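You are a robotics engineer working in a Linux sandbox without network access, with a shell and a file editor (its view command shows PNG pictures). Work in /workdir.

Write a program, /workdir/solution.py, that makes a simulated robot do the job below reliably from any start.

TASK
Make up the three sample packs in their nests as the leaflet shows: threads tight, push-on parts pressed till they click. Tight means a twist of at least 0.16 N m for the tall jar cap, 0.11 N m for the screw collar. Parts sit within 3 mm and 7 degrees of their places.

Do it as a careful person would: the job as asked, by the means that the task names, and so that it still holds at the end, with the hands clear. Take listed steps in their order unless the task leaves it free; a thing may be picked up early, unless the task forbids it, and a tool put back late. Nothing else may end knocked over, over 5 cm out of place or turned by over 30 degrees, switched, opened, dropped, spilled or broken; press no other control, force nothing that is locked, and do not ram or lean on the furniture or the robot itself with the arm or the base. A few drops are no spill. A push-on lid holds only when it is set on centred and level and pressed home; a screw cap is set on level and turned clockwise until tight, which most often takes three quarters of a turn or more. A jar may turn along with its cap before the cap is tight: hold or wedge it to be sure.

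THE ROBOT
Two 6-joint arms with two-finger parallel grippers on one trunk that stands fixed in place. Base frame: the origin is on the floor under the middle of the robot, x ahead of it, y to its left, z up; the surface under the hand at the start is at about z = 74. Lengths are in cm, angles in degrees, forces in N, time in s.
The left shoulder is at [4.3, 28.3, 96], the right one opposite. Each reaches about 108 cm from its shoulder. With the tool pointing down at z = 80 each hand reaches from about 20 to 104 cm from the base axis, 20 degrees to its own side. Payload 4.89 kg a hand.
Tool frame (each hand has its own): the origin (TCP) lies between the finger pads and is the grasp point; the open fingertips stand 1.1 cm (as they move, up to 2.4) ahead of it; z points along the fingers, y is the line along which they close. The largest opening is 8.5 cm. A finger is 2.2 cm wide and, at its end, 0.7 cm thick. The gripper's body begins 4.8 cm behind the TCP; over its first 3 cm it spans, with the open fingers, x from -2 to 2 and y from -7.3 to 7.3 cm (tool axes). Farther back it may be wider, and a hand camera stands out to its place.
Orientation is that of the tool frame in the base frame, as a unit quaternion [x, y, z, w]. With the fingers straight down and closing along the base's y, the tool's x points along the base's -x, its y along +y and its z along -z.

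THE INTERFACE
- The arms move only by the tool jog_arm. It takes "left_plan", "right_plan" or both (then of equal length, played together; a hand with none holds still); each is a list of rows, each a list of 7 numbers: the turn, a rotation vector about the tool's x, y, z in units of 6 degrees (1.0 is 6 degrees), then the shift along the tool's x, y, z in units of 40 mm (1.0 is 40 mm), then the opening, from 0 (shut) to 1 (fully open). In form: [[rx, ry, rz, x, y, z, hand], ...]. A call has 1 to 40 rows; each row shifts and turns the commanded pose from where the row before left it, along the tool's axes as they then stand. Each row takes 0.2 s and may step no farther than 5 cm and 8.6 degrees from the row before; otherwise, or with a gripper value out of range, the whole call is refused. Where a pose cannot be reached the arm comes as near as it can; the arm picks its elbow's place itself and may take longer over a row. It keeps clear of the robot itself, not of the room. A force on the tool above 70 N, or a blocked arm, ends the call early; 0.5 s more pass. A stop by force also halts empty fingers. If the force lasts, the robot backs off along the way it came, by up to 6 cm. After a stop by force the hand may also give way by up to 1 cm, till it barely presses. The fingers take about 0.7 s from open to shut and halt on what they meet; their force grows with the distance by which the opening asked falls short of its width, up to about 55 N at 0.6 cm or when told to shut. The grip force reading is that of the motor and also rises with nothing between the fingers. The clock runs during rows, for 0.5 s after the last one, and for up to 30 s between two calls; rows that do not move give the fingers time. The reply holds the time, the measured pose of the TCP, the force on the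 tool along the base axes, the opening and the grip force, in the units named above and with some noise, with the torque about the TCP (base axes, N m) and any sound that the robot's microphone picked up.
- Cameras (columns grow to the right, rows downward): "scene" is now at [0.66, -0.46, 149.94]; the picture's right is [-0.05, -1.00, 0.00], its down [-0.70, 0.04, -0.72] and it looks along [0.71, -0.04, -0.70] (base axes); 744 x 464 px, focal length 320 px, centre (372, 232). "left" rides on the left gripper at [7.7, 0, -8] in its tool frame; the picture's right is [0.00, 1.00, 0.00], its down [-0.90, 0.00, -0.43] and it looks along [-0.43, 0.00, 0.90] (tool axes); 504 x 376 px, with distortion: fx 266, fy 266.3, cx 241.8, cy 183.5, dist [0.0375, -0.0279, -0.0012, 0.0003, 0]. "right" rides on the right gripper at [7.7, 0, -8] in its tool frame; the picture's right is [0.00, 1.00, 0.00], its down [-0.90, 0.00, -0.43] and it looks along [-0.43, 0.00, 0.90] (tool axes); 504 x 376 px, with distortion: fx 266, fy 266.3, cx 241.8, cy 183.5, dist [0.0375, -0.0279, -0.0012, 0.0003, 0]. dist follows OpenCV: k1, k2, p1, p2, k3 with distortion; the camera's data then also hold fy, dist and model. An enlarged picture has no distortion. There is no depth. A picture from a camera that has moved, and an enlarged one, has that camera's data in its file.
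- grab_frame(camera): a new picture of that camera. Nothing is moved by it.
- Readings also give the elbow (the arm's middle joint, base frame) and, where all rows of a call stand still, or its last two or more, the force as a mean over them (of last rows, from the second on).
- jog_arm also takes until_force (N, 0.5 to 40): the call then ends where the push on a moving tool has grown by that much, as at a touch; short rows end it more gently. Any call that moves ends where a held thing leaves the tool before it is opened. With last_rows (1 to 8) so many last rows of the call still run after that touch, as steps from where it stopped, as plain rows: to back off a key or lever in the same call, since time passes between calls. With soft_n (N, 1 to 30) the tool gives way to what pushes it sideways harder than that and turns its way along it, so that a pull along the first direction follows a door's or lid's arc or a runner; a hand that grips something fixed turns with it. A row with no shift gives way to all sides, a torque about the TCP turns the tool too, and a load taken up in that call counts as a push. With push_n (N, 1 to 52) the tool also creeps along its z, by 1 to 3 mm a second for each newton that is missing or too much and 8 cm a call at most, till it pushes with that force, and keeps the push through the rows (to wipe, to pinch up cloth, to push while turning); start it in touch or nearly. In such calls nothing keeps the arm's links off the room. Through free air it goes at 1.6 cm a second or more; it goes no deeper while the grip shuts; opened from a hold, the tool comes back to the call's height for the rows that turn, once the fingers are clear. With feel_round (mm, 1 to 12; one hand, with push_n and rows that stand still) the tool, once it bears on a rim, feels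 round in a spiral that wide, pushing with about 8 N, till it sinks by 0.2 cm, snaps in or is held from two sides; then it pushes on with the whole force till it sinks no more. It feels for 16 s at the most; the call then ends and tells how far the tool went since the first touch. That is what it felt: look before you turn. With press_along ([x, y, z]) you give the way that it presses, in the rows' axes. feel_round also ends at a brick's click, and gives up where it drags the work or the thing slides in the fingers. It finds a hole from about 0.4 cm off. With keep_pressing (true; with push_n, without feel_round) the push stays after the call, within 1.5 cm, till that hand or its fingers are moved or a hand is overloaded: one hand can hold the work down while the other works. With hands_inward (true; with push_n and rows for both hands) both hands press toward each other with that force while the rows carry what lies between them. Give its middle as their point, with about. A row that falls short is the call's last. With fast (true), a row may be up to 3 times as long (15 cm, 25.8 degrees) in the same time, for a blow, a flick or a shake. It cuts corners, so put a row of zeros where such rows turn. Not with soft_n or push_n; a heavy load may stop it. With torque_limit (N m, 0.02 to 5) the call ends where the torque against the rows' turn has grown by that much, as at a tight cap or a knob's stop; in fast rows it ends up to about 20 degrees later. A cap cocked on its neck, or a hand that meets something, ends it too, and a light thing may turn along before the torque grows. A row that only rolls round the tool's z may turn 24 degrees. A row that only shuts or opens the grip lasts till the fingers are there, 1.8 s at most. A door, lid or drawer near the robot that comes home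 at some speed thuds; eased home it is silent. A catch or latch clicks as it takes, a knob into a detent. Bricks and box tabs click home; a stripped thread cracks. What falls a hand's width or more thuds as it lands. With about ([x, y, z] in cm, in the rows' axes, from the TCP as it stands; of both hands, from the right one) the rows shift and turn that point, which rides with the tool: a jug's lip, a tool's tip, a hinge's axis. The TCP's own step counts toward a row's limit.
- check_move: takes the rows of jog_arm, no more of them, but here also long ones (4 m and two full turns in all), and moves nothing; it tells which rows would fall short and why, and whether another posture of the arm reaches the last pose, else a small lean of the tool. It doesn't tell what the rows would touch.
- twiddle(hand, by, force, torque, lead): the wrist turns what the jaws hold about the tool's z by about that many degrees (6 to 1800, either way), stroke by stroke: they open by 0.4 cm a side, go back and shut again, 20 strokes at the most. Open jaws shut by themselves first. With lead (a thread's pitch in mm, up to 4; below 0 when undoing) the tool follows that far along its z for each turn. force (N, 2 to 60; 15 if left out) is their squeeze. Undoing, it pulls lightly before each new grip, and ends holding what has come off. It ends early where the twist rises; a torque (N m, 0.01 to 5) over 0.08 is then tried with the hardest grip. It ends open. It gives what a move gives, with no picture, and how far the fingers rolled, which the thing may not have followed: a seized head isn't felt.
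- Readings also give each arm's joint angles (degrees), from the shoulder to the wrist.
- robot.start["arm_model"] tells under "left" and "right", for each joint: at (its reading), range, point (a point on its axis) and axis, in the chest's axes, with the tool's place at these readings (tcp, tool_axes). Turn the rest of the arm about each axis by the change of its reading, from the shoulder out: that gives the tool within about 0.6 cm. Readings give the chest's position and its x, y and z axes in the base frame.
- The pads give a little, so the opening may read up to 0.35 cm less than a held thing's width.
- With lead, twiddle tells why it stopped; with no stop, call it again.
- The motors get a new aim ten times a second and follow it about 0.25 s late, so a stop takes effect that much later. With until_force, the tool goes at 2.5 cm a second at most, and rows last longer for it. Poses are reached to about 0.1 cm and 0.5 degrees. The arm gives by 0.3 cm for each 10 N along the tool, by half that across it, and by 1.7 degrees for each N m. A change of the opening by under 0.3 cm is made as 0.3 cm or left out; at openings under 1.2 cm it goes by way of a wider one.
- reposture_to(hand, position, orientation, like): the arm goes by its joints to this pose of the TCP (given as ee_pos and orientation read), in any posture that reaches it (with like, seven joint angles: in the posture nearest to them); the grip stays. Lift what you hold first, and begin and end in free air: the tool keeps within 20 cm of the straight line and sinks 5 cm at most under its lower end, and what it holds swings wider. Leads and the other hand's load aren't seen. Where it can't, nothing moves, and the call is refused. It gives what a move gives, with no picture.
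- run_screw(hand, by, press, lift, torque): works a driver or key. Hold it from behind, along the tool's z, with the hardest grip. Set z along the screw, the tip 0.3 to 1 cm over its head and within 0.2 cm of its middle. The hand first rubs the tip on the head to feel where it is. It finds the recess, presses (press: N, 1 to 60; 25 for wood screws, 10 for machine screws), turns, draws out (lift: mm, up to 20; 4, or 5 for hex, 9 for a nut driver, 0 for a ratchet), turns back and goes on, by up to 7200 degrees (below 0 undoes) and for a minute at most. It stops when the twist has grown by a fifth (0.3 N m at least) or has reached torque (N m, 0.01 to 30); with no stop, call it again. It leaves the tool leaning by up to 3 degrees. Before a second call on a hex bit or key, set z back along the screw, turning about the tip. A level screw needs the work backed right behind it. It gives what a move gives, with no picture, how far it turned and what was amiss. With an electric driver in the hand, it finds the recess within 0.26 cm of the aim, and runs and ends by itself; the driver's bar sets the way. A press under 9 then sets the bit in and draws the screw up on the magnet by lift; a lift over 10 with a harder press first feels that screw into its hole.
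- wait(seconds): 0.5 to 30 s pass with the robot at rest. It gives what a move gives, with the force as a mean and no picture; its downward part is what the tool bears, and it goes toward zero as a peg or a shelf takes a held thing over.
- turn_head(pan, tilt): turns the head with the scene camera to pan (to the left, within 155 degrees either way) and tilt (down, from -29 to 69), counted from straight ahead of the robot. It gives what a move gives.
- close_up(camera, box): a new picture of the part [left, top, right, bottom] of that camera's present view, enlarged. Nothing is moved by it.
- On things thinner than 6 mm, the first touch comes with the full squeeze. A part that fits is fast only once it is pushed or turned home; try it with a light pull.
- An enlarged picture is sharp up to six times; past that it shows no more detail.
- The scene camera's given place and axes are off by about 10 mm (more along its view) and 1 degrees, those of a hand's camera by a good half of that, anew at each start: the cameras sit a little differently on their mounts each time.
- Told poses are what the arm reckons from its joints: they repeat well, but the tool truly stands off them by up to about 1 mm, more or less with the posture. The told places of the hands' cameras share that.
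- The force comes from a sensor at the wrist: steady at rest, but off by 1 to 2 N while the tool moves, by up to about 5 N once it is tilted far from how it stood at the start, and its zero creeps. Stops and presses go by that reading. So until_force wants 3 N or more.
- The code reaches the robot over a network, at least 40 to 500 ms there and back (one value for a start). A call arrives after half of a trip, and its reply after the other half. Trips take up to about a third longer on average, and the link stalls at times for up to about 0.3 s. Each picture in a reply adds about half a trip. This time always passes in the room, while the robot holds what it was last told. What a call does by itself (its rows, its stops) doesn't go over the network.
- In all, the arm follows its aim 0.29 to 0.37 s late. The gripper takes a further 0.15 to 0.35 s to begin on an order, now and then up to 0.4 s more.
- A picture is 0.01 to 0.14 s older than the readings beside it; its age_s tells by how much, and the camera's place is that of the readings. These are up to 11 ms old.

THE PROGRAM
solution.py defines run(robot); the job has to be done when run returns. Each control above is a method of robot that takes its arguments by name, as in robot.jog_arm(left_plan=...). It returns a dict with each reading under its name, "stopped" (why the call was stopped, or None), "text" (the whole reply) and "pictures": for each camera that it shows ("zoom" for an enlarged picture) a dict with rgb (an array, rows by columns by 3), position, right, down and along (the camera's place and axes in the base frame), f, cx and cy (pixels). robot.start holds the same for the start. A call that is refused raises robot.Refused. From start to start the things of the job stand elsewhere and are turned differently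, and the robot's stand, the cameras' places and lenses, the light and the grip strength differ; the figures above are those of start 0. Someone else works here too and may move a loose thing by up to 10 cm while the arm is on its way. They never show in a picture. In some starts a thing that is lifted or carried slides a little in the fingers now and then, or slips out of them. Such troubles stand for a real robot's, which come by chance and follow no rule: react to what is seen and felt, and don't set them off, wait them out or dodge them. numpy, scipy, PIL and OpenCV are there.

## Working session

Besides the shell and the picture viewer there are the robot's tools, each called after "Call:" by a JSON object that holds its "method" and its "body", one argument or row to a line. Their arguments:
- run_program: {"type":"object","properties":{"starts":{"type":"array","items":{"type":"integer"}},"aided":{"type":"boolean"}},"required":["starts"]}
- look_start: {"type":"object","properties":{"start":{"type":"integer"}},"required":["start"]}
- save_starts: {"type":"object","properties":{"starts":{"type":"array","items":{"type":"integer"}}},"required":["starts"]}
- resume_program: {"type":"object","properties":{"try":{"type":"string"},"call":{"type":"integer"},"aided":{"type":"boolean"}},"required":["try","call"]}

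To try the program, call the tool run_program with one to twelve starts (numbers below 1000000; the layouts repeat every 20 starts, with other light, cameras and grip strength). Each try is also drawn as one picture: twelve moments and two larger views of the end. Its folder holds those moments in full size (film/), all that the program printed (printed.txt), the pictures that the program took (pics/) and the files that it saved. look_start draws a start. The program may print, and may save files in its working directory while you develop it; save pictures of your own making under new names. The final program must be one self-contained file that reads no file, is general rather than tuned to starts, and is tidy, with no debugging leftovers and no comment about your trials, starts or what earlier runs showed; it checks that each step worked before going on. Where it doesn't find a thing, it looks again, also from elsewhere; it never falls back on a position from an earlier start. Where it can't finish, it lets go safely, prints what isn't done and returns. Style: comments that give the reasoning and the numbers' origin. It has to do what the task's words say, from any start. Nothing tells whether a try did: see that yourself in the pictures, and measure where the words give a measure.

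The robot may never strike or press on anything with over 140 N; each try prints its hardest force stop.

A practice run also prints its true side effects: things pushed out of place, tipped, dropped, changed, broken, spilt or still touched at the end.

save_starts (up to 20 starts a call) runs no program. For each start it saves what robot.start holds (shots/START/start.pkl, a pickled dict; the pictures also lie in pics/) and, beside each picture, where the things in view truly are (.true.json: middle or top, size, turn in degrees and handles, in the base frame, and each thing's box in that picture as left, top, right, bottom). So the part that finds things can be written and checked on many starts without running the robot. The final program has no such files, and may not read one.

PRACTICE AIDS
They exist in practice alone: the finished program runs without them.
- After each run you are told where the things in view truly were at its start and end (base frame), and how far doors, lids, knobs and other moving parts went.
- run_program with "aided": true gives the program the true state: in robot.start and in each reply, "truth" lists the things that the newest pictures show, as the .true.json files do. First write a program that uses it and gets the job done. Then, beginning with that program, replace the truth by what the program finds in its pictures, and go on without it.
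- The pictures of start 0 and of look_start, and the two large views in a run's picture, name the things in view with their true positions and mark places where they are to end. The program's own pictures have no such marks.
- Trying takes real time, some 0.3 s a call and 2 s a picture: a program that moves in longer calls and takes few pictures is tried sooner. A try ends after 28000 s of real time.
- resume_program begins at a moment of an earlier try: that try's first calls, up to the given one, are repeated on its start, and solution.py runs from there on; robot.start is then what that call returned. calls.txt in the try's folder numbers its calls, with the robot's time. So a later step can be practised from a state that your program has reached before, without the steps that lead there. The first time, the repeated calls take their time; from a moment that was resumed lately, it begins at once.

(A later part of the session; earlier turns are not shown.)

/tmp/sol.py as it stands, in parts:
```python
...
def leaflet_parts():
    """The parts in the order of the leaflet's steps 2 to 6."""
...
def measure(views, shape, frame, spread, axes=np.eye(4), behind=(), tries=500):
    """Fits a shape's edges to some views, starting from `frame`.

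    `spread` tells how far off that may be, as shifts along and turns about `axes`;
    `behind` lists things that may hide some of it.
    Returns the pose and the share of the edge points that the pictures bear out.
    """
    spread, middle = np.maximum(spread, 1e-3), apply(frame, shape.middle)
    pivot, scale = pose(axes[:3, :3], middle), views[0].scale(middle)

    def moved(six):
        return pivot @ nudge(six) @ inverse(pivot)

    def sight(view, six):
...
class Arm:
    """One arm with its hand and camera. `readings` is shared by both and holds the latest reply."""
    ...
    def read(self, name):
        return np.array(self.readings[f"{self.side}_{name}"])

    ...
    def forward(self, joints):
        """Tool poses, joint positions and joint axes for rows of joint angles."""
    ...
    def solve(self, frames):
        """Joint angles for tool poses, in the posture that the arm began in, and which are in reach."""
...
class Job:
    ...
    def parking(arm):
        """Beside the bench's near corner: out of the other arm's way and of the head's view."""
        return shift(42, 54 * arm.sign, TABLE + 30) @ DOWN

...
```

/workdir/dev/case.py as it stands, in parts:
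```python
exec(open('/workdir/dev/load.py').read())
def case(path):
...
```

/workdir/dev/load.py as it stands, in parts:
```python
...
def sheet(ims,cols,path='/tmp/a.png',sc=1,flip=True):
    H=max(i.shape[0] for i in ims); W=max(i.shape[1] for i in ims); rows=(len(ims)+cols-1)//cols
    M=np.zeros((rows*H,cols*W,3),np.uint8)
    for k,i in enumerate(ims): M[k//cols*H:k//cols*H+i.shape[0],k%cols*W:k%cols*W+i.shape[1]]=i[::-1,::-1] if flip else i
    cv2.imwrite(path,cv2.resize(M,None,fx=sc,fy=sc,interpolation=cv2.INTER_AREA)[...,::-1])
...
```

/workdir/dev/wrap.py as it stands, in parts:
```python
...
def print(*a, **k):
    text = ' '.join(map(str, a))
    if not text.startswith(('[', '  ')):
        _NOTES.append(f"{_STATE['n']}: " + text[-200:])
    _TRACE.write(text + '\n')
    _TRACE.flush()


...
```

View /tmp/a.png

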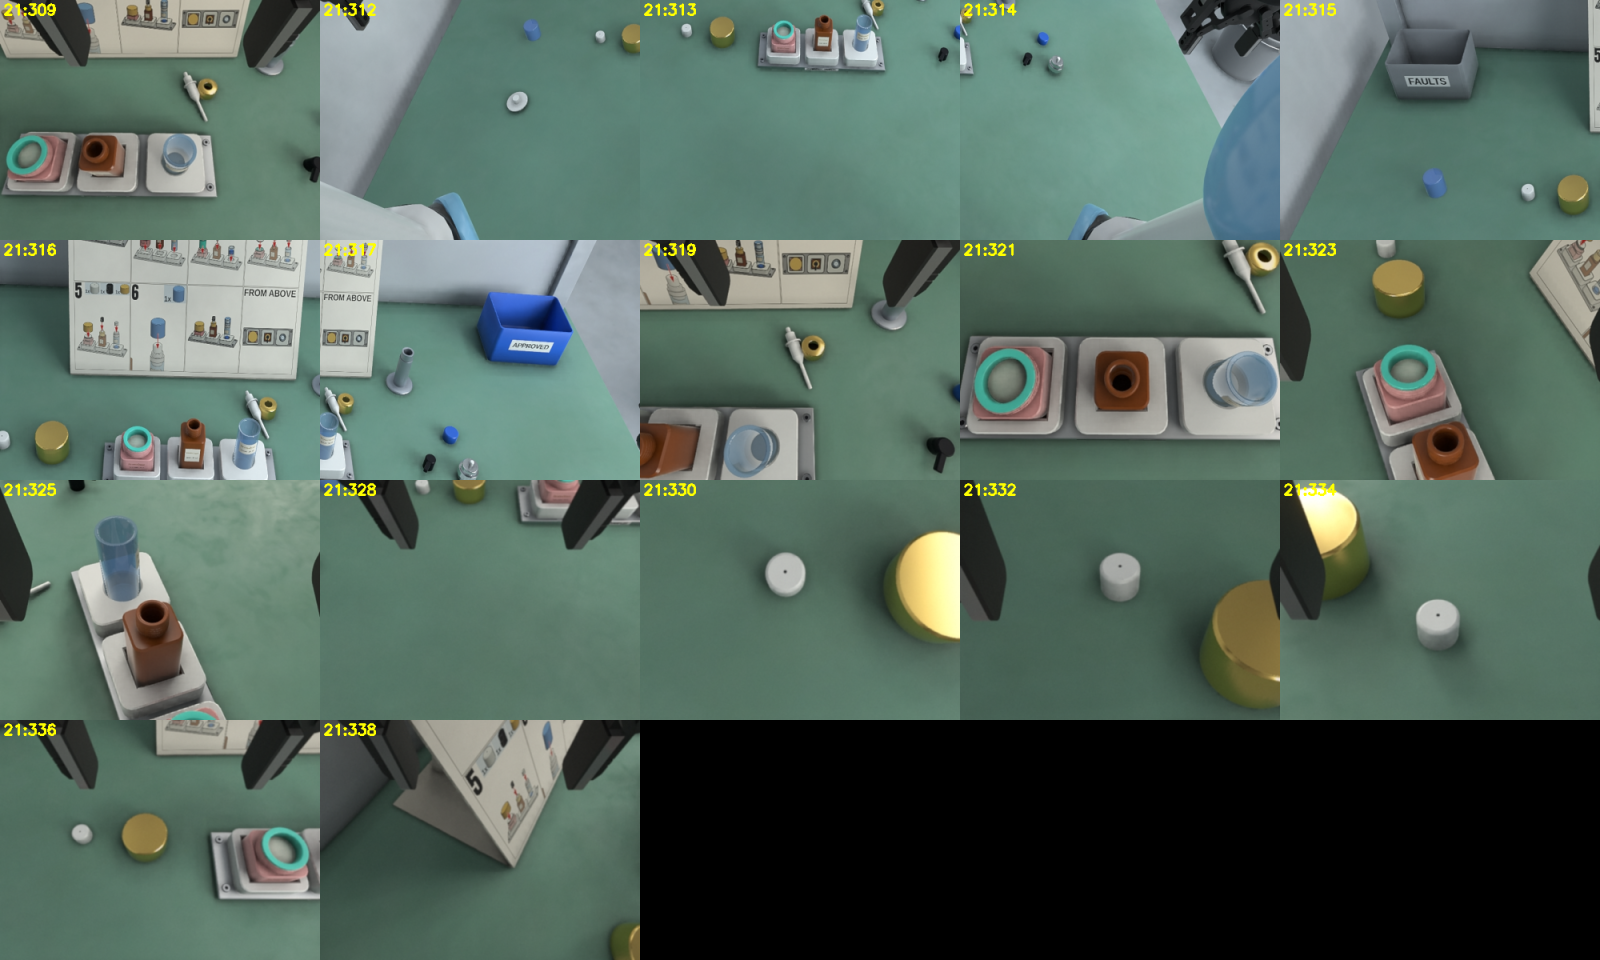

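View /workdir/runs/024_start21/film.png

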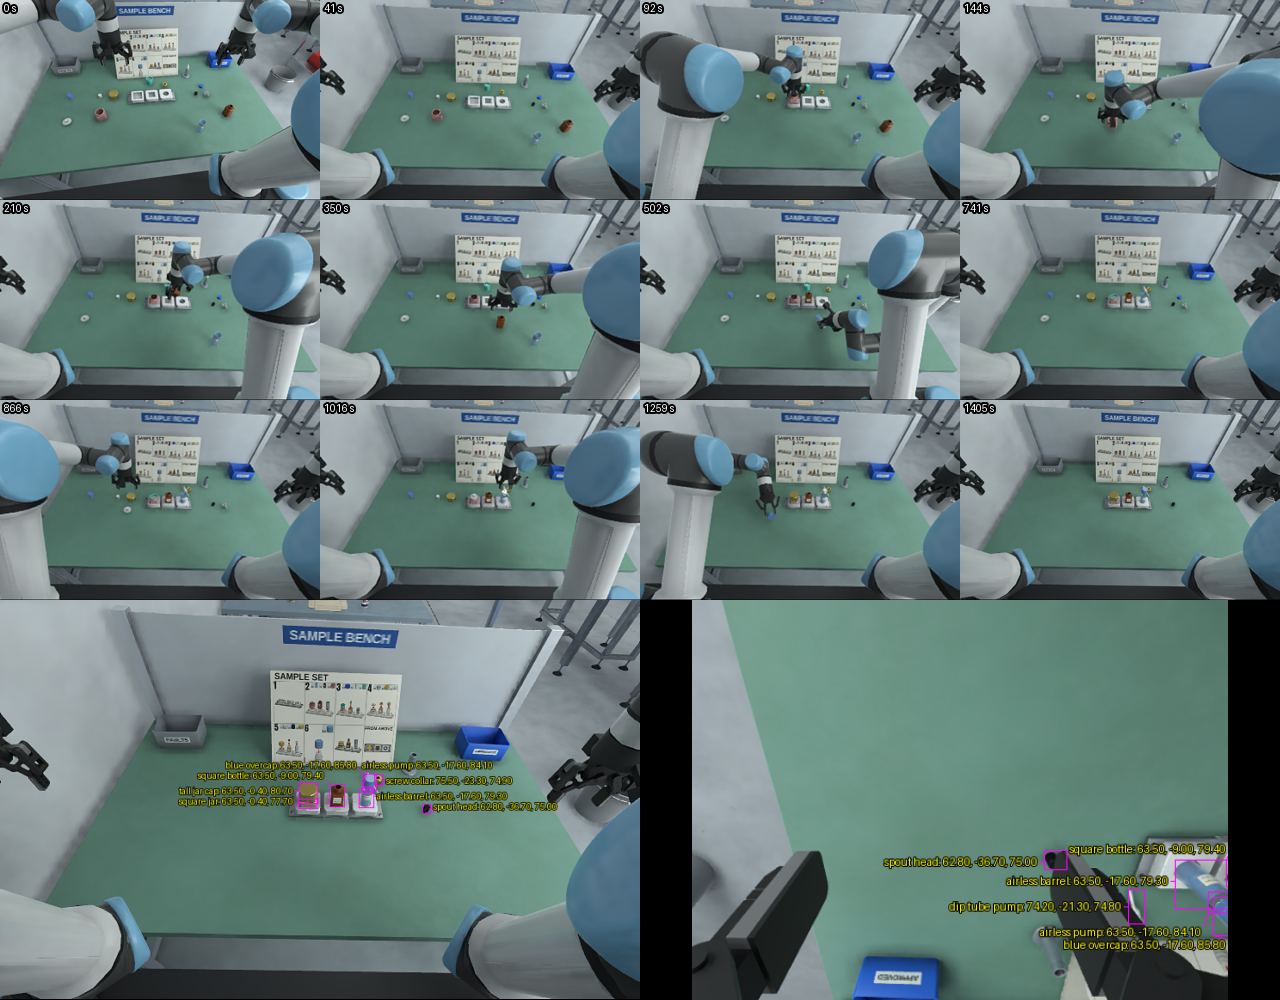

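```bash
cd /workdir; export OPENBLAS_NUM_THREADS=1; cat > /tmp/q.py <<'E'
exec(open('/workdir/dev/load.py').read())
ims=[]
for s in range(20):
    st=pickle.load(open(f'shots/{s}/start.pkl','rb'))
    im=st['pictures']['scene']['rgb'].copy()
    cv2.putText(im,str(s),(10,40),0,1.4,(255,0,0),3)
    ims.append(im)
sheet(ims,4,flip=False,sc=0.6)
st=pickle.load(open(f'shots/21/start.pkl','rb'))
class R: start=st
a=Arm(R,dict(st),'left')
for j in ([-27.0, 9.4, 121.3, 130.2, 89.9, -27.2],[-27.4, 1.0, 114.5, 114.9, 90.0, -28.3], a.solve([Job.parking(a)])[0][0]):
    f,h,ax=a.forward(np.array([j])); print(j); print(f[0,:3,3]); print(h[0]); print(ax[0])
E
python3 /tmp/q.py
```

```text
[-27.0, 9.4, 121.3, 130.2, 89.9, -27.2]
[53.492 51.106 88.064]
[[  5.99   42.     96.   ]
 [ 12.255  29.702  96.   ]
 [ 12.498  44.525 137.925]
 [ 38.975  58.023 112.368]
 [ 44.739  46.708 112.368]
 [ 53.586  51.193 102.284]]
[[ 0.     0.    -1.   ]
 [-0.454  0.891  0.   ]
 [-0.454  0.891 -0.   ]
 [ 0.454 -0.891 -0.   ]
 [ 0.891  0.454 -0.009]
 [ 0.007  0.005  1.   ]]
[-27.4, 1.0, 114.5, 114.9, 90.0, -28.3]
[52.892 51.208 97.298]
[[  5.99   42.     96.   ]
 [ 12.341  29.746  96.   ]
 [  6.977  41.717 138.49 ]
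 [ 38.384  58.005 121.62 ]
 [ 44.227  46.731 121.62 ]
 [ 53.019  51.285 111.518]]
[[ 0.     0.    -1.   ]
 [-0.46   0.888  0.   ]
 [-0.46   0.888 -0.   ]
 [ 0.46  -0.888  0.   ]
 [ 0.888  0.46  -0.01 ]
 [ 0.009  0.005  1.   ]]
[-39.126 -17.576 119.819 102.306  89.991 -39.126]
[ 42.  54. 104.]
[[  5.99   42.     96.   ]
 [ 14.699  31.293  96.   ]
 [ -3.517  33.356 136.514]
 [ 26.195  57.534 128.207]
 [ 34.207  47.682 128.207]
 [ 41.982  54.    118.22 ]]
[[ 0.     0.    -1.   ]
 [-0.631  0.776  0.   ]
 [-0.631  0.776 -0.   ]
 [ 0.631 -0.776  0.   ]
 [ 0.776  0.631  0.001]
 [-0.001 -0.001  1.   ]]
```

View /tmp/a.png

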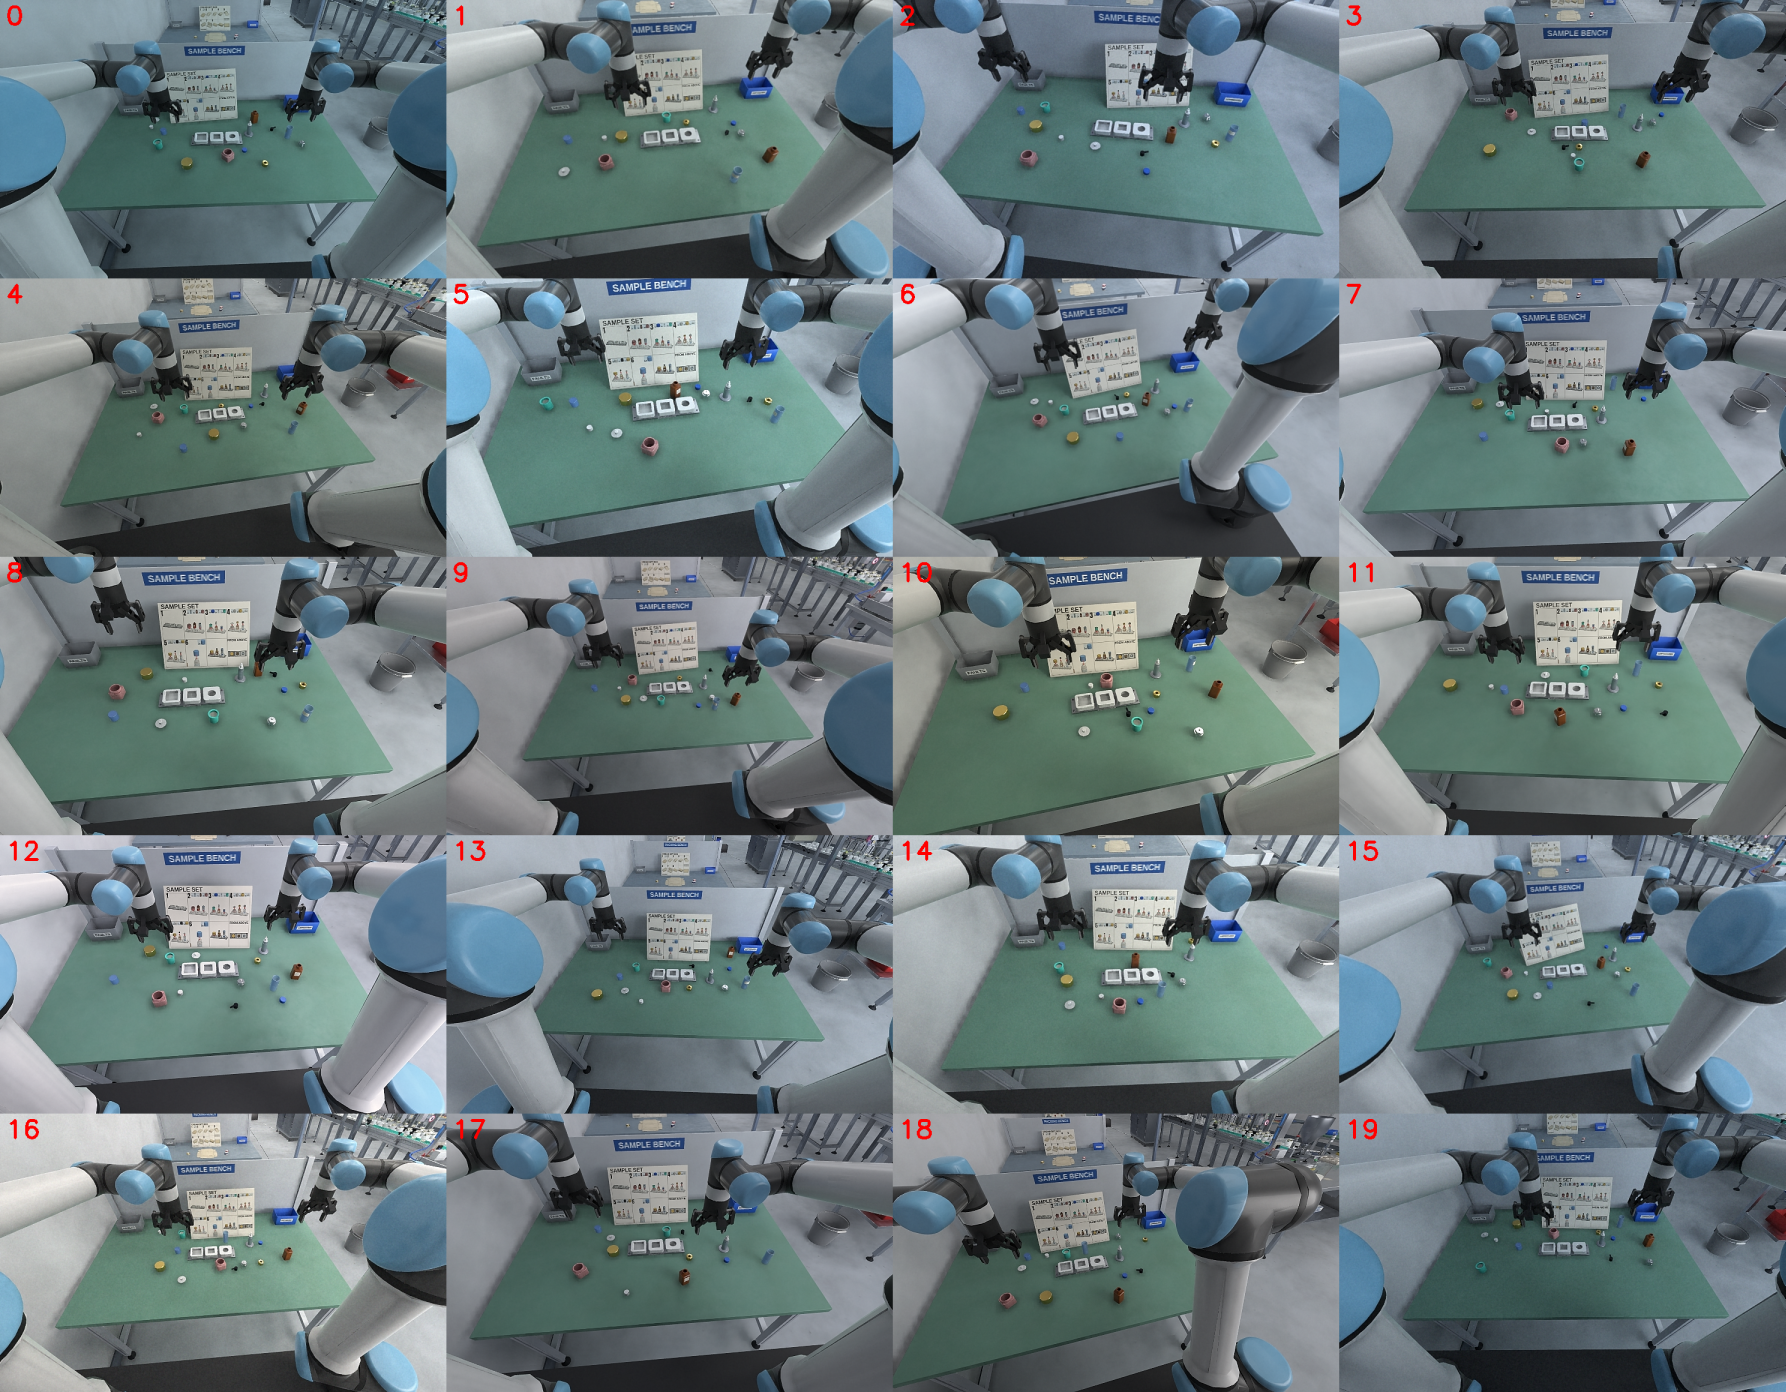

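```bash
cd /workdir; export OPENBLAS_NUM_THREADS=1; cat dev/moved.py | head -40; cat > /tmp/q.py <<'E'
exec(open('/workdir/dev/load.py').read())
import json
for s in range(20):
    st=pickle.load(open(f'shots/{s}/start.pkl','rb'))
    T={}
    for f in glob.glob(f'shots/{s}/pics/*.true.json'):
        j=json.load(open(f))
        for t in (j if isinstance(j,list) else j.get('things',j)): T[t['name']]=t
    if s==0: print(T.keys())
    fx=[t for n,t in T.items() if 'nest' in n or 'fixture' in n]
    ys=[t['centre'][1] for n,t in T.items() if any(n==p.name for p in leaflet_parts())]
    print(s,[ (t['name'],t.get('centre')) for t in fx], 'parts y', min(ys), max(ys), 'L',st['left_ee_pos'],'R',st['right_ee_pos'], st['arm_model']['left']['point'][0])
E
python3 /tmp/q.py; grep -h "calibrate -> left" runs/0[12]*/trace.txt | sed 's/.*fixture//' | sort -u | awk '{print $0}' | cut -c1-30 | sort -k3 -n | uniq | head -60
```

```text
"""Offline: parts moved by up to 10 cm; are looks, plans and routes found?"""
src=open('/workdir/dev/plans.py').read()
head=src[:src.index("    out=[]")].replace("    b.ground[:int(100/b.CELL)]=0\n","""    k=np.nonzero((b.ground>100).any(1))[0].min(); b.ground[:k]=0
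    fx=round((b.fixture.frame[0,3]-3.5)/5)*5+3.5; b.ground[:]=0; b.ground[int((fx+38.1)/b.CELL):]=TABLE+50
""")
body='''
    def put(arm,f):
        j=arm.solve([f])[0][0]; s=arm.side
        job.readings[s+'_ee_pos']=f[:3,3]; job.readings[s+'_orientation']=Rotation.from_matrix(f[:3,:3]).as_quat(); job.readings[s+'_joint angles']=np.insert(j,2,0)
    Arm.move=lambda arm,frames,step=0: put(arm,frames[-1])
    for a in job.arms: put(a,job.parking(a))
    rng=np.random.default_rng(n); out=[]; cnt=0
    for p in b.parts:
        if p.frame is None: continue
        home=p.frame; st=b.stand.frame
        for trial in range(4):
            for k in range(200):
                a=rng.uniform(-1,1)*(np.pi if trial==1 else 1.2); d=10*np.array([np.cos(a),np.sin(a),0])*(trial>0)*rng.uniform(0.6,1)
                p.frame=shift(*d)@home
                if trial==0 or p is b.dip_pump or b.at(b.room(p),p.frame[:3,3])>p.width/2+1.5: break
            else: continue
            if p is b.dip_pump:
                if trial: continue
            cnt+=1; at=p.frame[:2,3].round(); log=[]
            try:
                for k in range(4):
                    arm=job.arms_for(p.frame[:3,3])[0]
                    if not any(job.aim(arm,apply(p.frame,p.shape.middle),[0,30,-30,60,-60],an,[26,30,22]) for an in (20,40,55)): raise Trouble('no aim')
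                    pl=job.plan(p); arm=pl.arm
                    top=apply(p.frame,p.shape.points)[:,2].max(); g=p.frame@pl.grip
                    job.travel(arm,shift(z=top+1-apply(g,hand_points(pl.opening))[:,2].min())@g,pl.opening); put(arm,g)
                    arm.load,arm.hold,b.held=p,inverse(pl.grip),p
                    try: job.travel(arm,shift(z=p.entry+1.3 if pl.final else 2)@pl.goal@pl.grip)
                    finally: arm.load=b.held=None
                    if pl.final: break
                    log.append(f'via slant {180-tilt(g):.0f}'); p.frame=pl.goal
                else: raise Trouble('endless')
            except Trouble as e:
                out.append(f'{p.name} {trial} {at} {log} {e}')
                import traceback
dict_keys(['square jar', 'refill pod', 'sealing disc', 'square bottle', 'dip tube pump', 'airless barrel', 'follower piston', 'tall jar cap', 'screw collar', 'spout head', 'airless pump', 'airless actuator', 'blue overcap', 'dip tube stand'])
0 [] parts y -45.2 40.4 L [63.25, 21.56, 100.73] R [62.06, -34.17, 100.93] [6.0, 42.0, 0.0]
1 [] parts y -50.6 39.0 L [55.73, 5.65, 103.4] R [61.53, -42.96, 107.17] [6.0, 42.0, 0.0]
2 [] parts y -41.8 57.2 L [60.47, 41.6, 108.11] R [55.62, -6.93, 108.21] [6.0, 42.0, 0.0]
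3 [] parts y -55.8 33.6 L [62.17, 16.11, 103.65] R [56.06, -37.28, 108.88] [6.0, 42.0, 0.0]
4 [] parts y -56.3 35.1 L [55.12, 10.05, 103.03] R [47.19, -36.4, 104.52] [6.0, 42.0, 0.0]
5 [] parts y -54.3 41.2 L [69.73, 17.76, 98.68] R [56.38, -33.39, 100.72] [6.0, 42.0, 0.0]
6 [] parts y -49.6 31.0 L [55.57, 7.36, 109.32] R [62.82, -49.58, 104.9] [6.0, 42.0, 0.0]
7 [] parts y -45.6 42.7 L [54.76, 12.11, 100.09] R [57.37, -29.73, 100.74] [6.0, 42.0, 0.0]
8 [] parts y -44.8 38.6 L [66.5, 24.74, 107.35] R [51.08, -23.02, 101.46] [6.0, 42.0, 0.0]
9 [] parts y -45.7 37.1 L [57.9, 18.54, 106.61] R [49.69, -36.11, 99.72] [6.0, 42.0, 0.0]
10 [] parts y -55.8 32.8 L [55.6, 6.75, 105.1] R [51.25, -34.35, 109.13] [6.0, 42.0, 0.0]
11 [] parts y -40.8 55.9 L [58.73, 22.8, 100.6] R [63.28, -20.8, 103.34] [6.0, 42.0, 0.0]
12 [] parts y -39.2 43.6 L [59.75, 19.63, 98.78] R [63.95, -28.69, 98.69] [6.0, 42.0, 0.0]
13 [] parts y -40.5 41.9 L [67.42, 28.53, 107.98] R [52.51, -35.13, 102.29] [6.0, 42.0, 0.0]
14 [] parts y -44.3 27.0 L [54.16, 14.47, 107.25] R [54.37, -24.32, 103.08] [6.0, 42.0, 0.0]
15 [] parts y -48.3 37.7 L [58.75, 8.11, 108.32] R [63.24, -41.19, 102.42] [6.0, 42.0, 0.0]
16 [] parts y -42.9 35.8 L [54.37, 13.57, 107.62] R [59.68, -43.94, 106.19] [6.0, 42.0, 0.0]
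17 [] parts y -50.9 35.8 L [55.54, 23.64, 107.54] R [52.52, -19.5, 99.62] [6.0, 42.0, 0.0]
18 [] parts y -46.1 31.4 L [51.94, 21.08, 107.33] R [69.82, -28.66, 100.78] [6.0, 42.0, 0.0]
19 [] parts y -47.1 50.0 L [54.81, 11.85, 104.78] R [57.2, -30.43, 107.6] [6.0, 42.0, 0.0]
 [58.52 -9.01 74.    0.    0. 
 [63.43 -9.07 74.    0.    0. 
 [63.45 -8.97 74.    0.    0. 
 [63.46 -9.06 74.    0.    0. 
 [63.47 -8.96 74.    0.    0. 
 [63.47 -9.07 74.    0.    0. 
 [63.48 -9.05 74.    0.    0. 
 [63.49  1.03 74.    0.    0. 
 [63.49  5.95 74.    0.    0. 
 [63.51  1.   74.    0.    0. 
 [63.51 -9.03 74.    0.    0. 
 [63.53 -9.   74.    0.    0. 
 [68.45  0.96 74.    0.    0. 
 [68.47  0.98 74.    0.    0. 
 [68.47 -8.99 74.    0.    0. 
 [68.47 -9.01 74.    0.    0. 
 [68.48 -8.99 74.    0.    0. 
 [68.5   5.96 74.    0.    0. 
 [68.51  1.03 74.    0.    0. 
 [68.51  5.98 74.    0.    0. 
 [68.53  0.97 74.    0.    0. 
 [68.54  0.97 74.    0.    0. 
 [68.54  1.04 74.    0.    0. 
 [73.46  1.01 74.    0.    0. 
 [73.47  1.02 74.    0.    0. 
 [73.47 -8.99 74.    0.    0. 
 [73.5  -3.97 74.    0.    0. 
 [73.5  -9.02 74.    0.    0. 
 [73.51 -3.97 74.    0.    0. 
 [73.51 -8.99 74.    0.    0. 
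 [73.51 -9.   74.    0.    0. 
 [73.52  5.97 74.    0.    0. 
 [73.52  5.98 74.    0.    0. 
 [73.55 -8.91 74.    0.    0. 
 [73.57 -8.91 74.    0.    0. 
 [78.47  0.88 74.    0.    0. 
 [78.47  0.89 74.    0.    0. 
 [78.5   0.98 74.    0.    0. 
 [78.54  0.99 74.    0.    0. 
 [78.55  1.01 74.    0.    0. 
```

```bash
cd /workdir; export OPENBLAS_NUM_THREADS=1; cat > /tmp/q.py <<'E'
import pickle,glob
for d in sorted(glob.glob('runs/01[7-9]*')+glob.glob('runs/02*')):
    try: L=pickle.load(open(d+'/log.pkl','rb'))
    except Exception as e: print(d,'no log'); continue
    seq=[]
    for n,(name,kw,r) in enumerate(L):
        if isinstance(r,str): continue
        for t in r.get('truth') or []:
            if t['name']=='airless barrel' and abs(t['centre'][2]-79.3)<0.06 and t['tilt']<2:
                if not seq or seq[-1][1]!=t['yaw']: seq.append((n,t['yaw']))
    print(d,seq)
L=pickle.load(open('runs/024_start23/log.pkl','rb'))
for n in range(870,877): print(n,L[n][0],L[n][2].get('right_finger_gap'),L[n][2].get('right_gripper_force'),L[n][2].get('right_force'),L[n][2].get('right_ee_pos'))
E
python3 /tmp/q.py; for s in 20 21 23 24; do python3 dev/replay.py runs/024_start$s; done
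```

```text
runs/017_start13 [(101, -90.0)]
runs/017_start15 [(109, -91.0), (266, -90.0)]
runs/017_start7 []
runs/017_start9 [(96, -89.0), (351, -90.0), (386, -89.0)]
runs/018_start27 [(122, -89.0)]
runs/018_start5 [(106, -88.0)]
runs/018_start6 [(91, -91.0), (353, -92.0)]
runs/018_start8 [(84, -91.0), (360, -92.0)]
runs/019_start10 []
runs/019_start11 []
runs/019_start12 []
runs/019_start14 []
runs/020_start16 [(361, -89.0), (489, -88.0)]
runs/020_start17 [(191, -91.0)]
runs/020_start18 []
runs/020_start19 [(241, -89.0), (643, -90.0)]
runs/021_start10 [(101, -89.0), (102, -90.0), (150, -89.0), (258, -90.0)]
runs/021_start11 [(105, -89.0), (266, -88.0)]
runs/021_start12 [(94, -91.0), (151, -90.0), (262, -91.0)]
runs/021_start14 [(100, -91.0)]
runs/021_start16 [(102, -88.0), (155, -89.0), (366, -88.0)]
runs/021_start17 [(91, -92.0), (148, -91.0), (376, -90.0)]
runs/021_start18 [(110, -90.0), (371, -89.0)]
runs/021_start19 [(100, -88.0), (157, -87.0), (158, -88.0)]
runs/022_start0 [(366, -85.0), (371, -86.0), (417, -92.0), (431, -91.0), (479, -92.0), (496, -93.0), (591, -94.0)]
runs/022_start1 [(248, -92.0)]
runs/022_start2 [(205, -91.0), (295, -90.0), (409, -88.0), (411, -92.0)]
runs/022_start3 [(254, -89.0), (352, -88.0), (359, -89.0), (374, -88.0), (388, -89.0), (510, -90.0), (515, -85.0), (516, -82.0), (517, -81.0), (518, -79.0), (525, -77.0), (533, -76.0), (537, -73.0)]
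runs/023_start20 []
runs/023_start21 []
runs/023_start23 []
runs/023_start24 []
runs/024_start20 [(237, -90.0), (318, -91.0)]
runs/024_start21 [(197, -77.0), (239, -91.0), (416, -94.0), (445, -93.0), (446, -94.0), (447, -93.0)]
runs/024_start23 [(197, 179.0), (221, -90.0), (308, -91.0), (375, -89.0), (574, -90.0), (859, -91.0)]
runs/024_start24 [(200, 150.0), (247, -88.0), (260, -93.0), (367, -92.0), (520, -93.0)]
870 close_up None None None None
871 jog_arm 5.03 0.1 [0.7, 0.2, 0.9] [73.52, -17.57, 85.85]
872 jog_arm 5.03 0.1 [0.8, 0.4, 0.9] [73.46, -17.55, 83.24]
873 jog_arm 5.03 0.1 [0.2, 0.3, 0.4] [73.55, -17.65, 83.27]
874 jog_arm 5.03 0.1 [0.8, 0.5, 0.5] [73.53, -17.56, 83.25]
875 jog_arm 4.11 40.4 [0.7, 1.0, 0.4] [73.47, -17.59, 83.28]
876 jog_arm 5.62 0.1 [0.8, 0.9, 0.3] [73.48, -17.58, 83.29]
runs/024_start20 414
runs/024_start21 155
runs/024_start23 325
runs/024_start24 330
```

```bash
cd /workdir; grep -B4 "did not get where" runs/024_start2[0134]/trace.txt runs/022*/trace.txt -h | grep -v "measure ->" | cut -c1-210 | grep -v blocked | tail -70
```

```text
[ 573 1223.8]   insert -> True left [-0.    0.04  0.13]
[ 574 1226.1]     jog 8 {'push_n': 20} z 85.89 F [-1.1, -0.7, 18.7] Tz 0.01 gap 3.37  
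[ 575 1228.4]     jog 8 {'push_n': 35} z 85.78 F [-4.5, -0.6, 34.8] Tz -0.02 gap 3.37  ['heard: snap']
[ 575 1228.4]   press -> True
trying again: the right arm did not get where it should
--
[ 732 1559.5]   insert -> True left [ 0.04 -0.01  0.66]
[ 733 1561.9]     jog 8 {'push_n': 20} z 88.36 F [-0.8, 1.2, 19.2] Tz -0.02 gap 1.89  
[ 734 1564.2]     jog 8 {'push_n': 35} z 87.39 F [-1.2, 1.0, 30.6] Tz -0.03 gap 1.89  ['heard: snap']
[ 734 1564.2]   press -> True
trying again: the left arm did not get where it should
--
[ 828 1778.7]   insert -> True left [ 0.02 -0.01  0.35]
[ 829 1781.1]     jog 8 {'push_n': 20} z 87.92 F [-2.1, -0.1, 20.3] Tz -0.02 gap 2.15  
[ 830 1783.4]     jog 8 {'push_n': 35} z 87.49 F [-2.4, -0.9, 34.6] Tz -0.01 gap 2.15  ['heard: snap']
[ 830 1783.4]   press -> True
trying again: the right arm did not get where it should
--
[ 518 1336.5]   insert -> True left [0.06 0.02 0.08]
[ 519 1339.3]     jog 8 {'push_n': 20} z 85.82 F [-0.8, -0.4, 20.6] Tz 0.03 gap 3.36  
[ 520 1342.0]     jog 8 {'push_n': 35} z 85.72 F [-3.9, -2.5, 34.7] Tz 0.03 gap 3.36  ['heard: snap']
[ 520 1342.0]   press -> True
trying again: the right arm did not get where it should
--
[ 672 1764.4]   insert -> True left [0.03 0.   0.66]
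[ 673 1767.1]     jog 8 {'push_n': 20} z 88.36 F [-0.8, -0.1, 19.4] Tz 0.04 gap 1.88  
[ 674 1770.0]     jog 8 {'push_n': 35} z 87.72 F [-2.6, -2.3, 32.3] Tz 0.05 gap 1.88  ['heard: snap']
[ 674 1770.0]   press -> True
trying again: the right arm did not get where it should
--
[ 825 2193.4]   insert -> True left [ 0.04 -0.02  0.34]
[ 826 2196.2]     jog 8 {'push_n': 20} z 87.98 F [-1.2, -1.9, 19.1] Tz 0.03 gap 2.2  
[ 827 2198.9]     jog 8 {'push_n': 35} z 87.84 F [-3.5, -1.6, 34.7] Tz 0.03 gap 2.2  ['heard: snap']
[ 827 2198.9]   press -> True
trying again: the right arm did not get where it should
--
[ 855 2272.8]       jog 8 {'push_n': 20} z 89.72 F [0.5, -1.2, 18.5] Tz 0.02 gap 0.0  
[ 856 2275.6]       jog 8 {'push_n': 35} z 89.61 F [-2.3, -1.4, 34.8] Tz 0.04 gap 0.0  ['heard: snap']
[ 856 2275.6]     press -> True
[ 857 2277.2]   press_top -> True
trying again: the right arm did not get where it should
--
[  48   96.9]   line_up -> [-0.06 -0.01  0.  ]
DROP square jar at [78.53  9.67 82.57]
trying again: the square jar has slipped
[  52  103.8]     jog 4 {} z 86.69 F [-0.6, 0.1, -0.2] Tz -0.01 gap 0.0 stopped in row 3 (right hand): the held thing left the tool; the comma 
trying again: the right arm did not get where it should
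--
[ 589 1380.6]       jog 8 {'push_n': 20} z 89.76 F [-0.3, -0.6, 19.8] Tz 0.02 gap 0.0  
[ 590 1382.9]       jog 8 {'push_n': 35} z 89.6 F [-2.6, -0.6, 34.3] Tz 0.02 gap 0.0  ['heard: snap']
[ 590 1382.9]     press -> True
[ 591 1384.0]   press_top -> True
trying again: the right arm did not get where it should
--
[  91  214.0]     jog 9 {'until_force': 8} z 80.68 F [-0.3, -0.4, 1.1] Tz 0.02 gap 5.44  
[  92  215.8]   take -> square bottle at [ 70.55 -15.52  77.9 ] yaw -95 tilt 0 ERR [-0.05 -0.02 -0.1 ] yaw 0 truetilt 0 gap 3.84 hold [ 0.04 -0.    6.78  0.01  0.32  0.1 ]
DROP square bottle at [73.18  2.73 85.26]
trying again: the right arm did not get where it should
--
[ 417  902.2]       jog 8 {'push_n': 20} z 88.34 F [-1.2, -0.3, 18.7] Tz 0.02 gap 0.0  
[ 418  904.7]       jog 8 {'push_n': 35} z 88.21 F [-2.5, -0.6, 35.0] Tz 0.0 gap 0.0  ['heard: snap']
[ 418  904.7]     press -> True
[ 419  906.2]   press_top -> True
trying again: the right arm did not get where it should
--
[ 570 1243.3]       jog 8 {'push_n': 20} z 89.72 F [-0.7, -0.3, 20.4] Tz 0.01 gap 0.0  
[ 571 1245.8]       jog 8 {'push_n': 35} z 89.6 F [-3.0, -0.9, 34.3] Tz 0.0 gap 0.0  ['heard: snap']
[ 571 1245.8]     press -> True
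[ 572 1247.2]   press_top -> True
trying again: the right arm did not get where it should
```

```bash
cd /workdir; cat > /tmp/q.py <<'E'
import pickle,sys
import numpy as np
def show(d,a,b):
    L=pickle.load(open(f'runs/{d}/log.pkl','rb'))
    for n in range(a,b):
        name,kw,r=L[n]
        if name!='jog_arm': print(n,name); continue
        side='left' if 'left_plan' in kw else 'right'
        P=np.array(kw[side+'_plan'])
        print(n,len(P),{k:v for k,v in kw.items() if 'plan' not in k},'sum',P[:,:6].sum(0).round(2),'open',P[0,6].round(2), r[side+'_ee_pos'], r[side+'_orientation'], r[side+'_force'], r[side+'_finger_gap'], r['stopped'])
    print()
show('024_start23',573,580)
show('024_start23',732,739)
show('024_start24',855,860)
show('024_start20',50,54)
E
python3 /tmp/q.py
```

```text
573 7 {'until_force': 5} sum [-0.03  0.03  0.04 -0.01  0.01  0.42] open 0.0 [73.51, -17.46, 85.93] [0.707, 0.708, -0.003, 0.002] [0.9, 0.5, 1.5] 3.37 stopped in row 7 (right hand): the force on the tool changed by as much as was asked; the commanded pose now lies on the row's line, as far along as the tool got
574 8 {'push_n': 20} sum [0. 0. 0. 0. 0. 0.] open 0.0 [73.56, -17.44, 85.89] [0.71, 0.705, 0.001, 0.005] [-1.1, -0.7, 18.7] 3.37 None
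575 8 {'push_n': 35} sum [0. 0. 0. 0. 0. 0.] open 0.0 [73.54, -17.48, 85.78] [0.71, 0.705, 0.001, 0.004] [-4.5, -0.6, 34.8] 3.37 None
576 1 {} sum [0. 0. 0. 0. 0. 0.] open 0.51 [73.58, -17.47, 85.82] [0.71, 0.705, -0.002, 0.002] [0.6, -0.3, 1.0] 4.33 None
577 5 {} sum [ 0.    0.    0.   -0.    0.   -0.87] open 0.51 [73.45, -17.52, 87.53] [0.71, 0.705, -0.002, 0.002] [0.6, 0.1, -0.1] 4.33 None
578 3 {} sum [ 0.    0.    0.   -0.    0.   -0.44] open 0.51 [73.41, -17.54, 89.34] [0.71, 0.705, -0.002, 0.002] [1.0, -0.3, 0.0] 4.33 None
579 19 {} sum [ -0.04   0.05 -15.06   0.38  -0.59  -0.18] open 1.0 [70.43, -18.04, 90.01] [0.0, 1.0, 0.003, 0.004] [0.9, -0.2, 0.0] 8.51 None

732 5 {'until_force': 5} sum [-0.02  0.02 -0.04 -0.   -0.    0.26] open 0.0 [73.52, -9.04, 88.64] [0.991, 0.132, -0.004, -0.001] [-0.1, -0.5, 1.2] 1.89 stopped in row 5 (left hand): the force on the tool changed by as much as was asked; the commanded pose now lies on the row's line, as far along as the tool got
733 8 {'push_n': 20} sum [0. 0. 0. 0. 0. 0.] open 0.0 [73.53, -9.1, 88.36] [0.991, 0.132, 0.0, 0.0] [-0.8, 1.2, 19.2] 1.89 None
734 8 {'push_n': 35} sum [0. 0. 0. 0. 0. 0.] open 0.0 [73.58, -9.07, 87.39] [0.991, 0.132, 0.002, 0.002] [-1.2, 1.0, 30.6] 1.89 None
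735 1 {} sum [0. 0. 0. 0. 0. 0.] open 0.34 [73.65, -9.09, 87.44] [0.991, 0.132, 0.002, 0.002] [0.0, -0.5, -0.1] 2.85 None
736 4 {} sum [ 0.    0.    0.    0.    0.   -0.62] open 0.34 [73.48, -9.06, 88.09] [0.991, 0.132, -0.003, 0.001] [-0.4, 0.1, -0.8] 2.85 None
737 3 {} sum [ 0.    0.    0.   -0.    0.   -0.48] open 0.34 [73.46, -9.08, 90.06] [0.991, 0.132, -0.006, -0.004] [-0.6, 0.0, -0.2] 2.85 None
738 28 {} sum [ -0.15   0.07 -27.46   0.05  -0.39  -0.21] open 1.0 [71.24, -8.96, 90.89] [0.002, 1.0, 0.0, 0.002] [0.0, -0.5, -0.4] 8.51 None

855 8 {'push_n': 20} sum [0. 0. 0. 0. 0. 0.] open 0.0 [68.6, -17.46, 89.72] [0.001, 1.0, 0.0, 0.003] [0.5, -1.2, 18.5] 0.0 None
856 8 {'push_n': 35} sum [0. 0. 0. 0. 0. 0.] open 0.0 [68.65, -17.43, 89.61] [0.0, 1.0, -0.001, 0.002] [-2.3, -1.4, 34.8] 0.0 None
857 2 {} sum [-0.02  0.04  0.    0.04 -0.02 -0.26] open 0.0 [68.46, -17.53, 89.64] [0.001, 1.0, 0.004, 0.004] [0.2, -0.2, 14.8] 0.0 None
858 8 {} sum [ 0.08  0.08 -0.03  0.68  0.01 -0.43] open 1.0 [65.62, -17.54, 90.65] [-0.004, 1.0, -0.003, -0.005] [0.7, -0.7, 0.7] 8.53 None
859 8 {} sum [-0.06 -0.1   0.06 -0.02  0.01 -0.17] open 1.0 [65.72, -17.55, 91.4] [0.001, 1.0, 0.002, -0.001] [0.2, -0.9, 0.2] 8.53 None

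50 2 {} sum [0. 0. 0. 0. 0. 0.] open 0.75 [78.41, 9.49, 82.74] [-0.006, 1.0, 0.0, 0.001] [0.3, -0.3, -0.4] 6.43 None
51 1 {} sum [0. 0. 0. 0. 0. 0.] open 0.0 [78.53, 9.53, 83.5] [-0.006, 1.0, 0.004, 0.002] [1.0, 0.5, 12.5] 0.0 None
52 4 {} sum [ 0.    0.    0.   -0.    0.01 -1.01] open 0.0 [78.42, 9.55, 86.76] [-0.007, 1.0, 0.001, 0.001] [0.3, -0.3, -0.6] 0.0 stopped in row 3 (right hand): the held thing left the tool; the commanded pose is now the measured one
53 1 {} sum [-0.06 -0.02  0.02 -0.03 -0.   -0.2 ] open 0.0 [78.54, 9.5, 87.55] [-0.006, 1.0, 0.005, 0.0] [0.2, 0.3, -0.4] 0.0 None
```

```bash
cd /workdir; cat > /tmp/q.py <<'E'
import pickle,sys,glob
import numpy as np
k=0
for d in sorted(glob.glob('runs/021*'))[:3]+sorted(glob.glob('runs/024*'))[2:]:
    L=pickle.load(open(f'{d}/log.pkl','rb'))
    for n in range(1,len(L)-4):
        name,kw,r=L[n]
        if name=='jog_arm' and kw.get('push_n',0)>=20 and not L[n+1][1].get('push_n'):
            side='left' if 'left_plan' in kw else 'right'
            m=n
            while L[m][1].get('push_n'): m-=1
            s=f"{d[-11:]} {n} z0 {L[m][2][side+'_ee_pos'][2]} push {kw['push_n']} z {r[side+'_ee_pos'][2]} F {r[side+'_force'][2]} |"
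            for j in (1,2,3):
                if L[n+j][0]!='jog_arm' or side+'_plan' not in L[n+j][1]: break
                P=np.array(L[n+j][1][side+'_plan']); q=L[n+j][2]
                s+=f" up {-4*P[:,5].sum():.2f} -> {q[side+'_ee_pos'][2]-L[n+j-1][2][side+'_ee_pos'][2]:.2f} F {q[side+'_force'][2]} t {q['time']-L[n+j-1][2]['time']:.1f}|"
            print(s)
L=pickle.load(open('runs/024_start23/log.pkl','rb'))
for n in (575,576,577): print(L[n][2]['text'][:900]); print()
E
python3 /tmp/q.py
```

```text
021_start10 259 z0 85.86 push 35 z 85.71 F 35.8 | up -0.00 -> 0.05 F 0.7 t 2.2| up 3.53 -> 1.89 F -0.4 t 1.4| up 1.64 -> 1.67 F 0.0 t 1.6|
021_start10 339 z0 88.57 push 20 z 87.9 F 18.7 | up -0.00 -> 0.00 F 0.4 t 2.4| up 2.49 -> 1.65 F -0.6 t 1.2| up 0.84 -> 0.79 F 0.0 t 1.4|
021_start10 358 z0 88.29 push 20 z 87.82 F 19.6 | up -0.00 -> -0.04 F 0.5 t 1.8| up 2.23 -> 1.31 F 0.2 t 1.2| up 0.92 -> 0.94 F -0.4 t 1.4|
021_start10 376 z0 87.5 push 20 z 87.39 F 20.1 | up -0.00 -> 0.03 F -0.4 t 2.3| up 3.26 -> 2.11 F -0.7 t 1.4| up 1.15 -> 1.12 F -0.4 t 1.4|
021_start11 267 z0 85.9 push 35 z 85.75 F 35.1 | up -0.00 -> 0.04 F 0.9 t 2.2| up 3.57 -> 1.77 F 0.0 t 1.5| up 1.80 -> 1.85 F -0.1 t 1.5|
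021_start11 348 z0 88.67 push 35 z 87.81 F 33.2 | up -0.00 -> 0.04 F 0.3 t 2.2| up 2.49 -> 0.62 F 0.6 t 1.2| up 1.87 -> 1.90 F -0.1 t 1.6|
021_start11 366 z0 88.1 push 20 z 87.8 F 19.9 | up -0.00 -> -0.05 F -0.5 t 1.8| up 2.38 -> 1.36 F -0.7 t 1.2| up 1.02 -> 0.98 F -1.0 t 1.4|
021_start11 383 z0 87.52 push 20 z 87.39 F 20.0 | up -0.00 -> -0.10 F -0.4 t 1.8| up 3.29 -> 2.29 F -0.7 t 1.4| up 1.00 -> 0.99 F -1.1 t 1.4|
021_start12 263 z0 85.94 push 20 z 85.79 F 20.9 | up -0.00 -> -0.10 F 0.5 t 1.7| up 3.52 -> 2.69 F -0.4 t 1.3| up 0.83 -> 0.80 F -0.6 t 1.4|
021_start12 347 z0 88.64 push 35 z 87.55 F 31.3 | up -0.00 -> 0.05 F -0.4 t 2.2| up 2.53 -> 0.88 F -0.9 t 1.1| up 1.65 -> 1.61 F -0.3 t 1.5|
021_start12 369 z0 88.28 push 35 z 87.52 F 32.1 | up -0.00 -> 0.06 F 0.8 t 2.2| up 2.28 -> 0.57 F 0.2 t 1.1| up 1.71 -> 1.67 F 0.6 t 1.6|
021_start12 389 z0 87.51 push 20 z 87.4 F 19.9 | up -0.00 -> -0.09 F 0.6 t 1.7| up 3.24 -> 2.33 F 0.2 t 1.4| up 0.91 -> 0.92 F 0.5 t 1.3|
024_start23 575 z0 85.93 push 35 z 85.78 F 34.8 | up -0.00 -> 0.04 F 1.0 t 2.2| up 3.46 -> 1.71 F -0.1 t 1.7| up 1.78 -> 1.81 F 0.0 t 1.5|
024_start23 734 z0 88.64 push 35 z 87.39 F 30.6 | up -0.00 -> 0.05 F -0.1 t 2.2| up 2.48 -> 0.65 F -0.8 t 1.6| up 1.93 -> 1.97 F -0.2 t 1.4|
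024_start23 830 z0 88.17 push 35 z 87.49 F 34.6 | up -0.00 -> 0.09 F -0.1 t 2.2| up 2.37 -> 0.56 F 0.1 t 1.5| up 1.85 -> 1.81 F 0.2 t 1.5|
024_start23 858 z0 89.82 push 20 z 89.66 F 20.1 | up 0.99 -> 0.05 F 1.3 t 0.9| up 2.06 -> 2.02 F 0.0 t 2.4|
024_start24 520 z0 85.86 push 35 z 85.72 F 34.7 | up -0.00 -> 0.04 F 1.4 t 2.7| up 3.48 -> 1.78 F 1.2 t 2.1| up 1.75 -> 1.75 F 0.9 t 1.9|
024_start24 674 z0 88.53 push 35 z 87.72 F 32.3 | up -0.00 -> 0.05 F 1.7 t 2.7| up 2.58 -> 0.99 F 1.4 t 2.0| up 1.69 -> 1.68 F 1.4 t 1.8|
024_start24 827 z0 88.3 push 35 z 87.84 F 34.7 | up -0.00 -> 0.06 F 0.6 t 2.7| up 2.24 -> 0.47 F 0.0 t 2.0| up 1.83 -> 1.91 F 0.1 t 1.9|
024_start24 856 z0 89.82 push 35 z 89.61 F 34.8 | up 1.06 -> 0.03 F 14.8 t 1.6| up 1.71 -> 1.01 F 0.7 t 2.9| up 0.68 -> 0.75 F 0.2 t 2.8|
time: 1228.4
left_ee_pos: [41.82, 53.94, 104.04]
left_orientation: [0.001, 1.0, -0.002, 0.0]
left_force: [-0.2, -0.1, -0.5]
left_mean force: [-0.27, -0.02, -0.33]
left_wrist_torque: [0.02, -0.03, -0.04]
left_finger_gap: 8.51
left_gripper_force: 0.0
left_joint angles: [-39.2, -17.7, 0.0, 119.8, 102.0, 89.9, -39.4]
left_elbow: [-3.61, 33.31, 136.5]
right_ee_pos: [73.54, -17.48, 85.78]
right_orientation: [0.71, 0.705, 0.001, 0.004]
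right_force: [-4.5, -0.6, 34.8]
right_mean force: [-4.14, -0.9, 32.69]
right_wrist_torque: [0.02, 0.52, -0.02]
right_finger_gap: 3.37
right_gripper_force: 43.5
right_joint angles: [9.3, 38.6, 0.0, 81.1, 119.9, 90.3, 99.7]
right_elbow: [32.0, -36.99, 129.2]
right joints allow a turn about the tool's z of: [70.0, -270.0]
chest position: [-0.07, 0.02, 96.01]
chest axes: [[1.0, 0.0, 0.0009], [0.0, 1.0, -0.0002], [-0.0009, 0.0002, 1.0]]
head pan, tilt: [0.1, 48.0]
hea

time: 1230.6
left_ee_pos: [41.91, 53.94, 104.01]
left_orientation: [0.001, 1.0, -0.002, 0.0]
left_force: [-0.2, -0.5, -0.3]
left_mean force: [-0.61, -0.36, -0.35]
left_wrist_torque: [0.08, -0.05, -0.03]
left_finger_gap: 8.51
left_gripper_force: 0.2
left_joint angles: [-39.2, -17.7, 0.0, 119.8, 102.0, 89.9, -39.4]
left_elbow: [-3.51, 33.3, 136.51]
right_ee_pos: [73.58, -17.47, 85.82]
right_orientation: [0.71, 0.705, -0.002, 0.002]
right_force: [0.6, -0.3, 1.0]
right_mean force: [0.45, -0.01, 1.03]
right_wrist_torque: [0.06, 0.1, -0.01]
right_finger_gap: 4.33
right_gripper_force: 0.1
right_joint angles: [9.3, 38.6, 0.0, 80.8, 119.3, 90.3, 99.7]
right_elbow: [32.0, -36.99, 129.2]
right joints allow a turn about the tool's z of: [70.0, -270.0]
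chest position: [0.0, -0.01, 96.0]
chest axes: [[1.0, 0.0, 0.0], [0.0, 1.0, 0.0], [0.0, 0.0, 1.0]]
head pan, tilt: [0.1, 48.0]

time: 1232.3
left_ee_pos: [41.91, 53.93, 104.01]
left_orientation: [0.001, 1.0, -0.002, 0.0]
left_force: [-0.4, -0.2, -0.4]
left_mean force: [-0.5, -0.02, -0.29]
left_wrist_torque: [0.04, -0.08, -0.03]
left_finger_gap: 8.51
left_gripper_force: 0.1
left_joint angles: [-39.2, -17.7, 0.0, 119.8, 102.0, 89.9, -39.4]
left_elbow: [-3.51, 33.3, 136.51]
right_ee_pos: [73.45, -17.52, 87.53]
right_orientation: [0.71, 0.705, -0.002, 0.002]
right_force: [0.6, 0.1, -0.1]
right_mean force: [0.54, -0.11, 0.16]
right_wrist_torque: [0.01, 0.08, -0.02]
right_finger_gap: 4.33
right_gripper_force: 0.2
right_joint angles: [9.3, 37.2, 0.0, 80.2, 117.4, 90.3, 99.7]
right_elbow: [31.31, -37.2, 129.79]
right joints allow a turn about the tool's z of: [70.0, -270.0]
chest position: [0.0, -0.01, 96.0]
chest axes: [[1.0, 0.0, 0.0], [0.0, 1.0, 0.0], [0.0, 0.0, 1.0]]
head pan, tilt: [0.1, 48.0]
```

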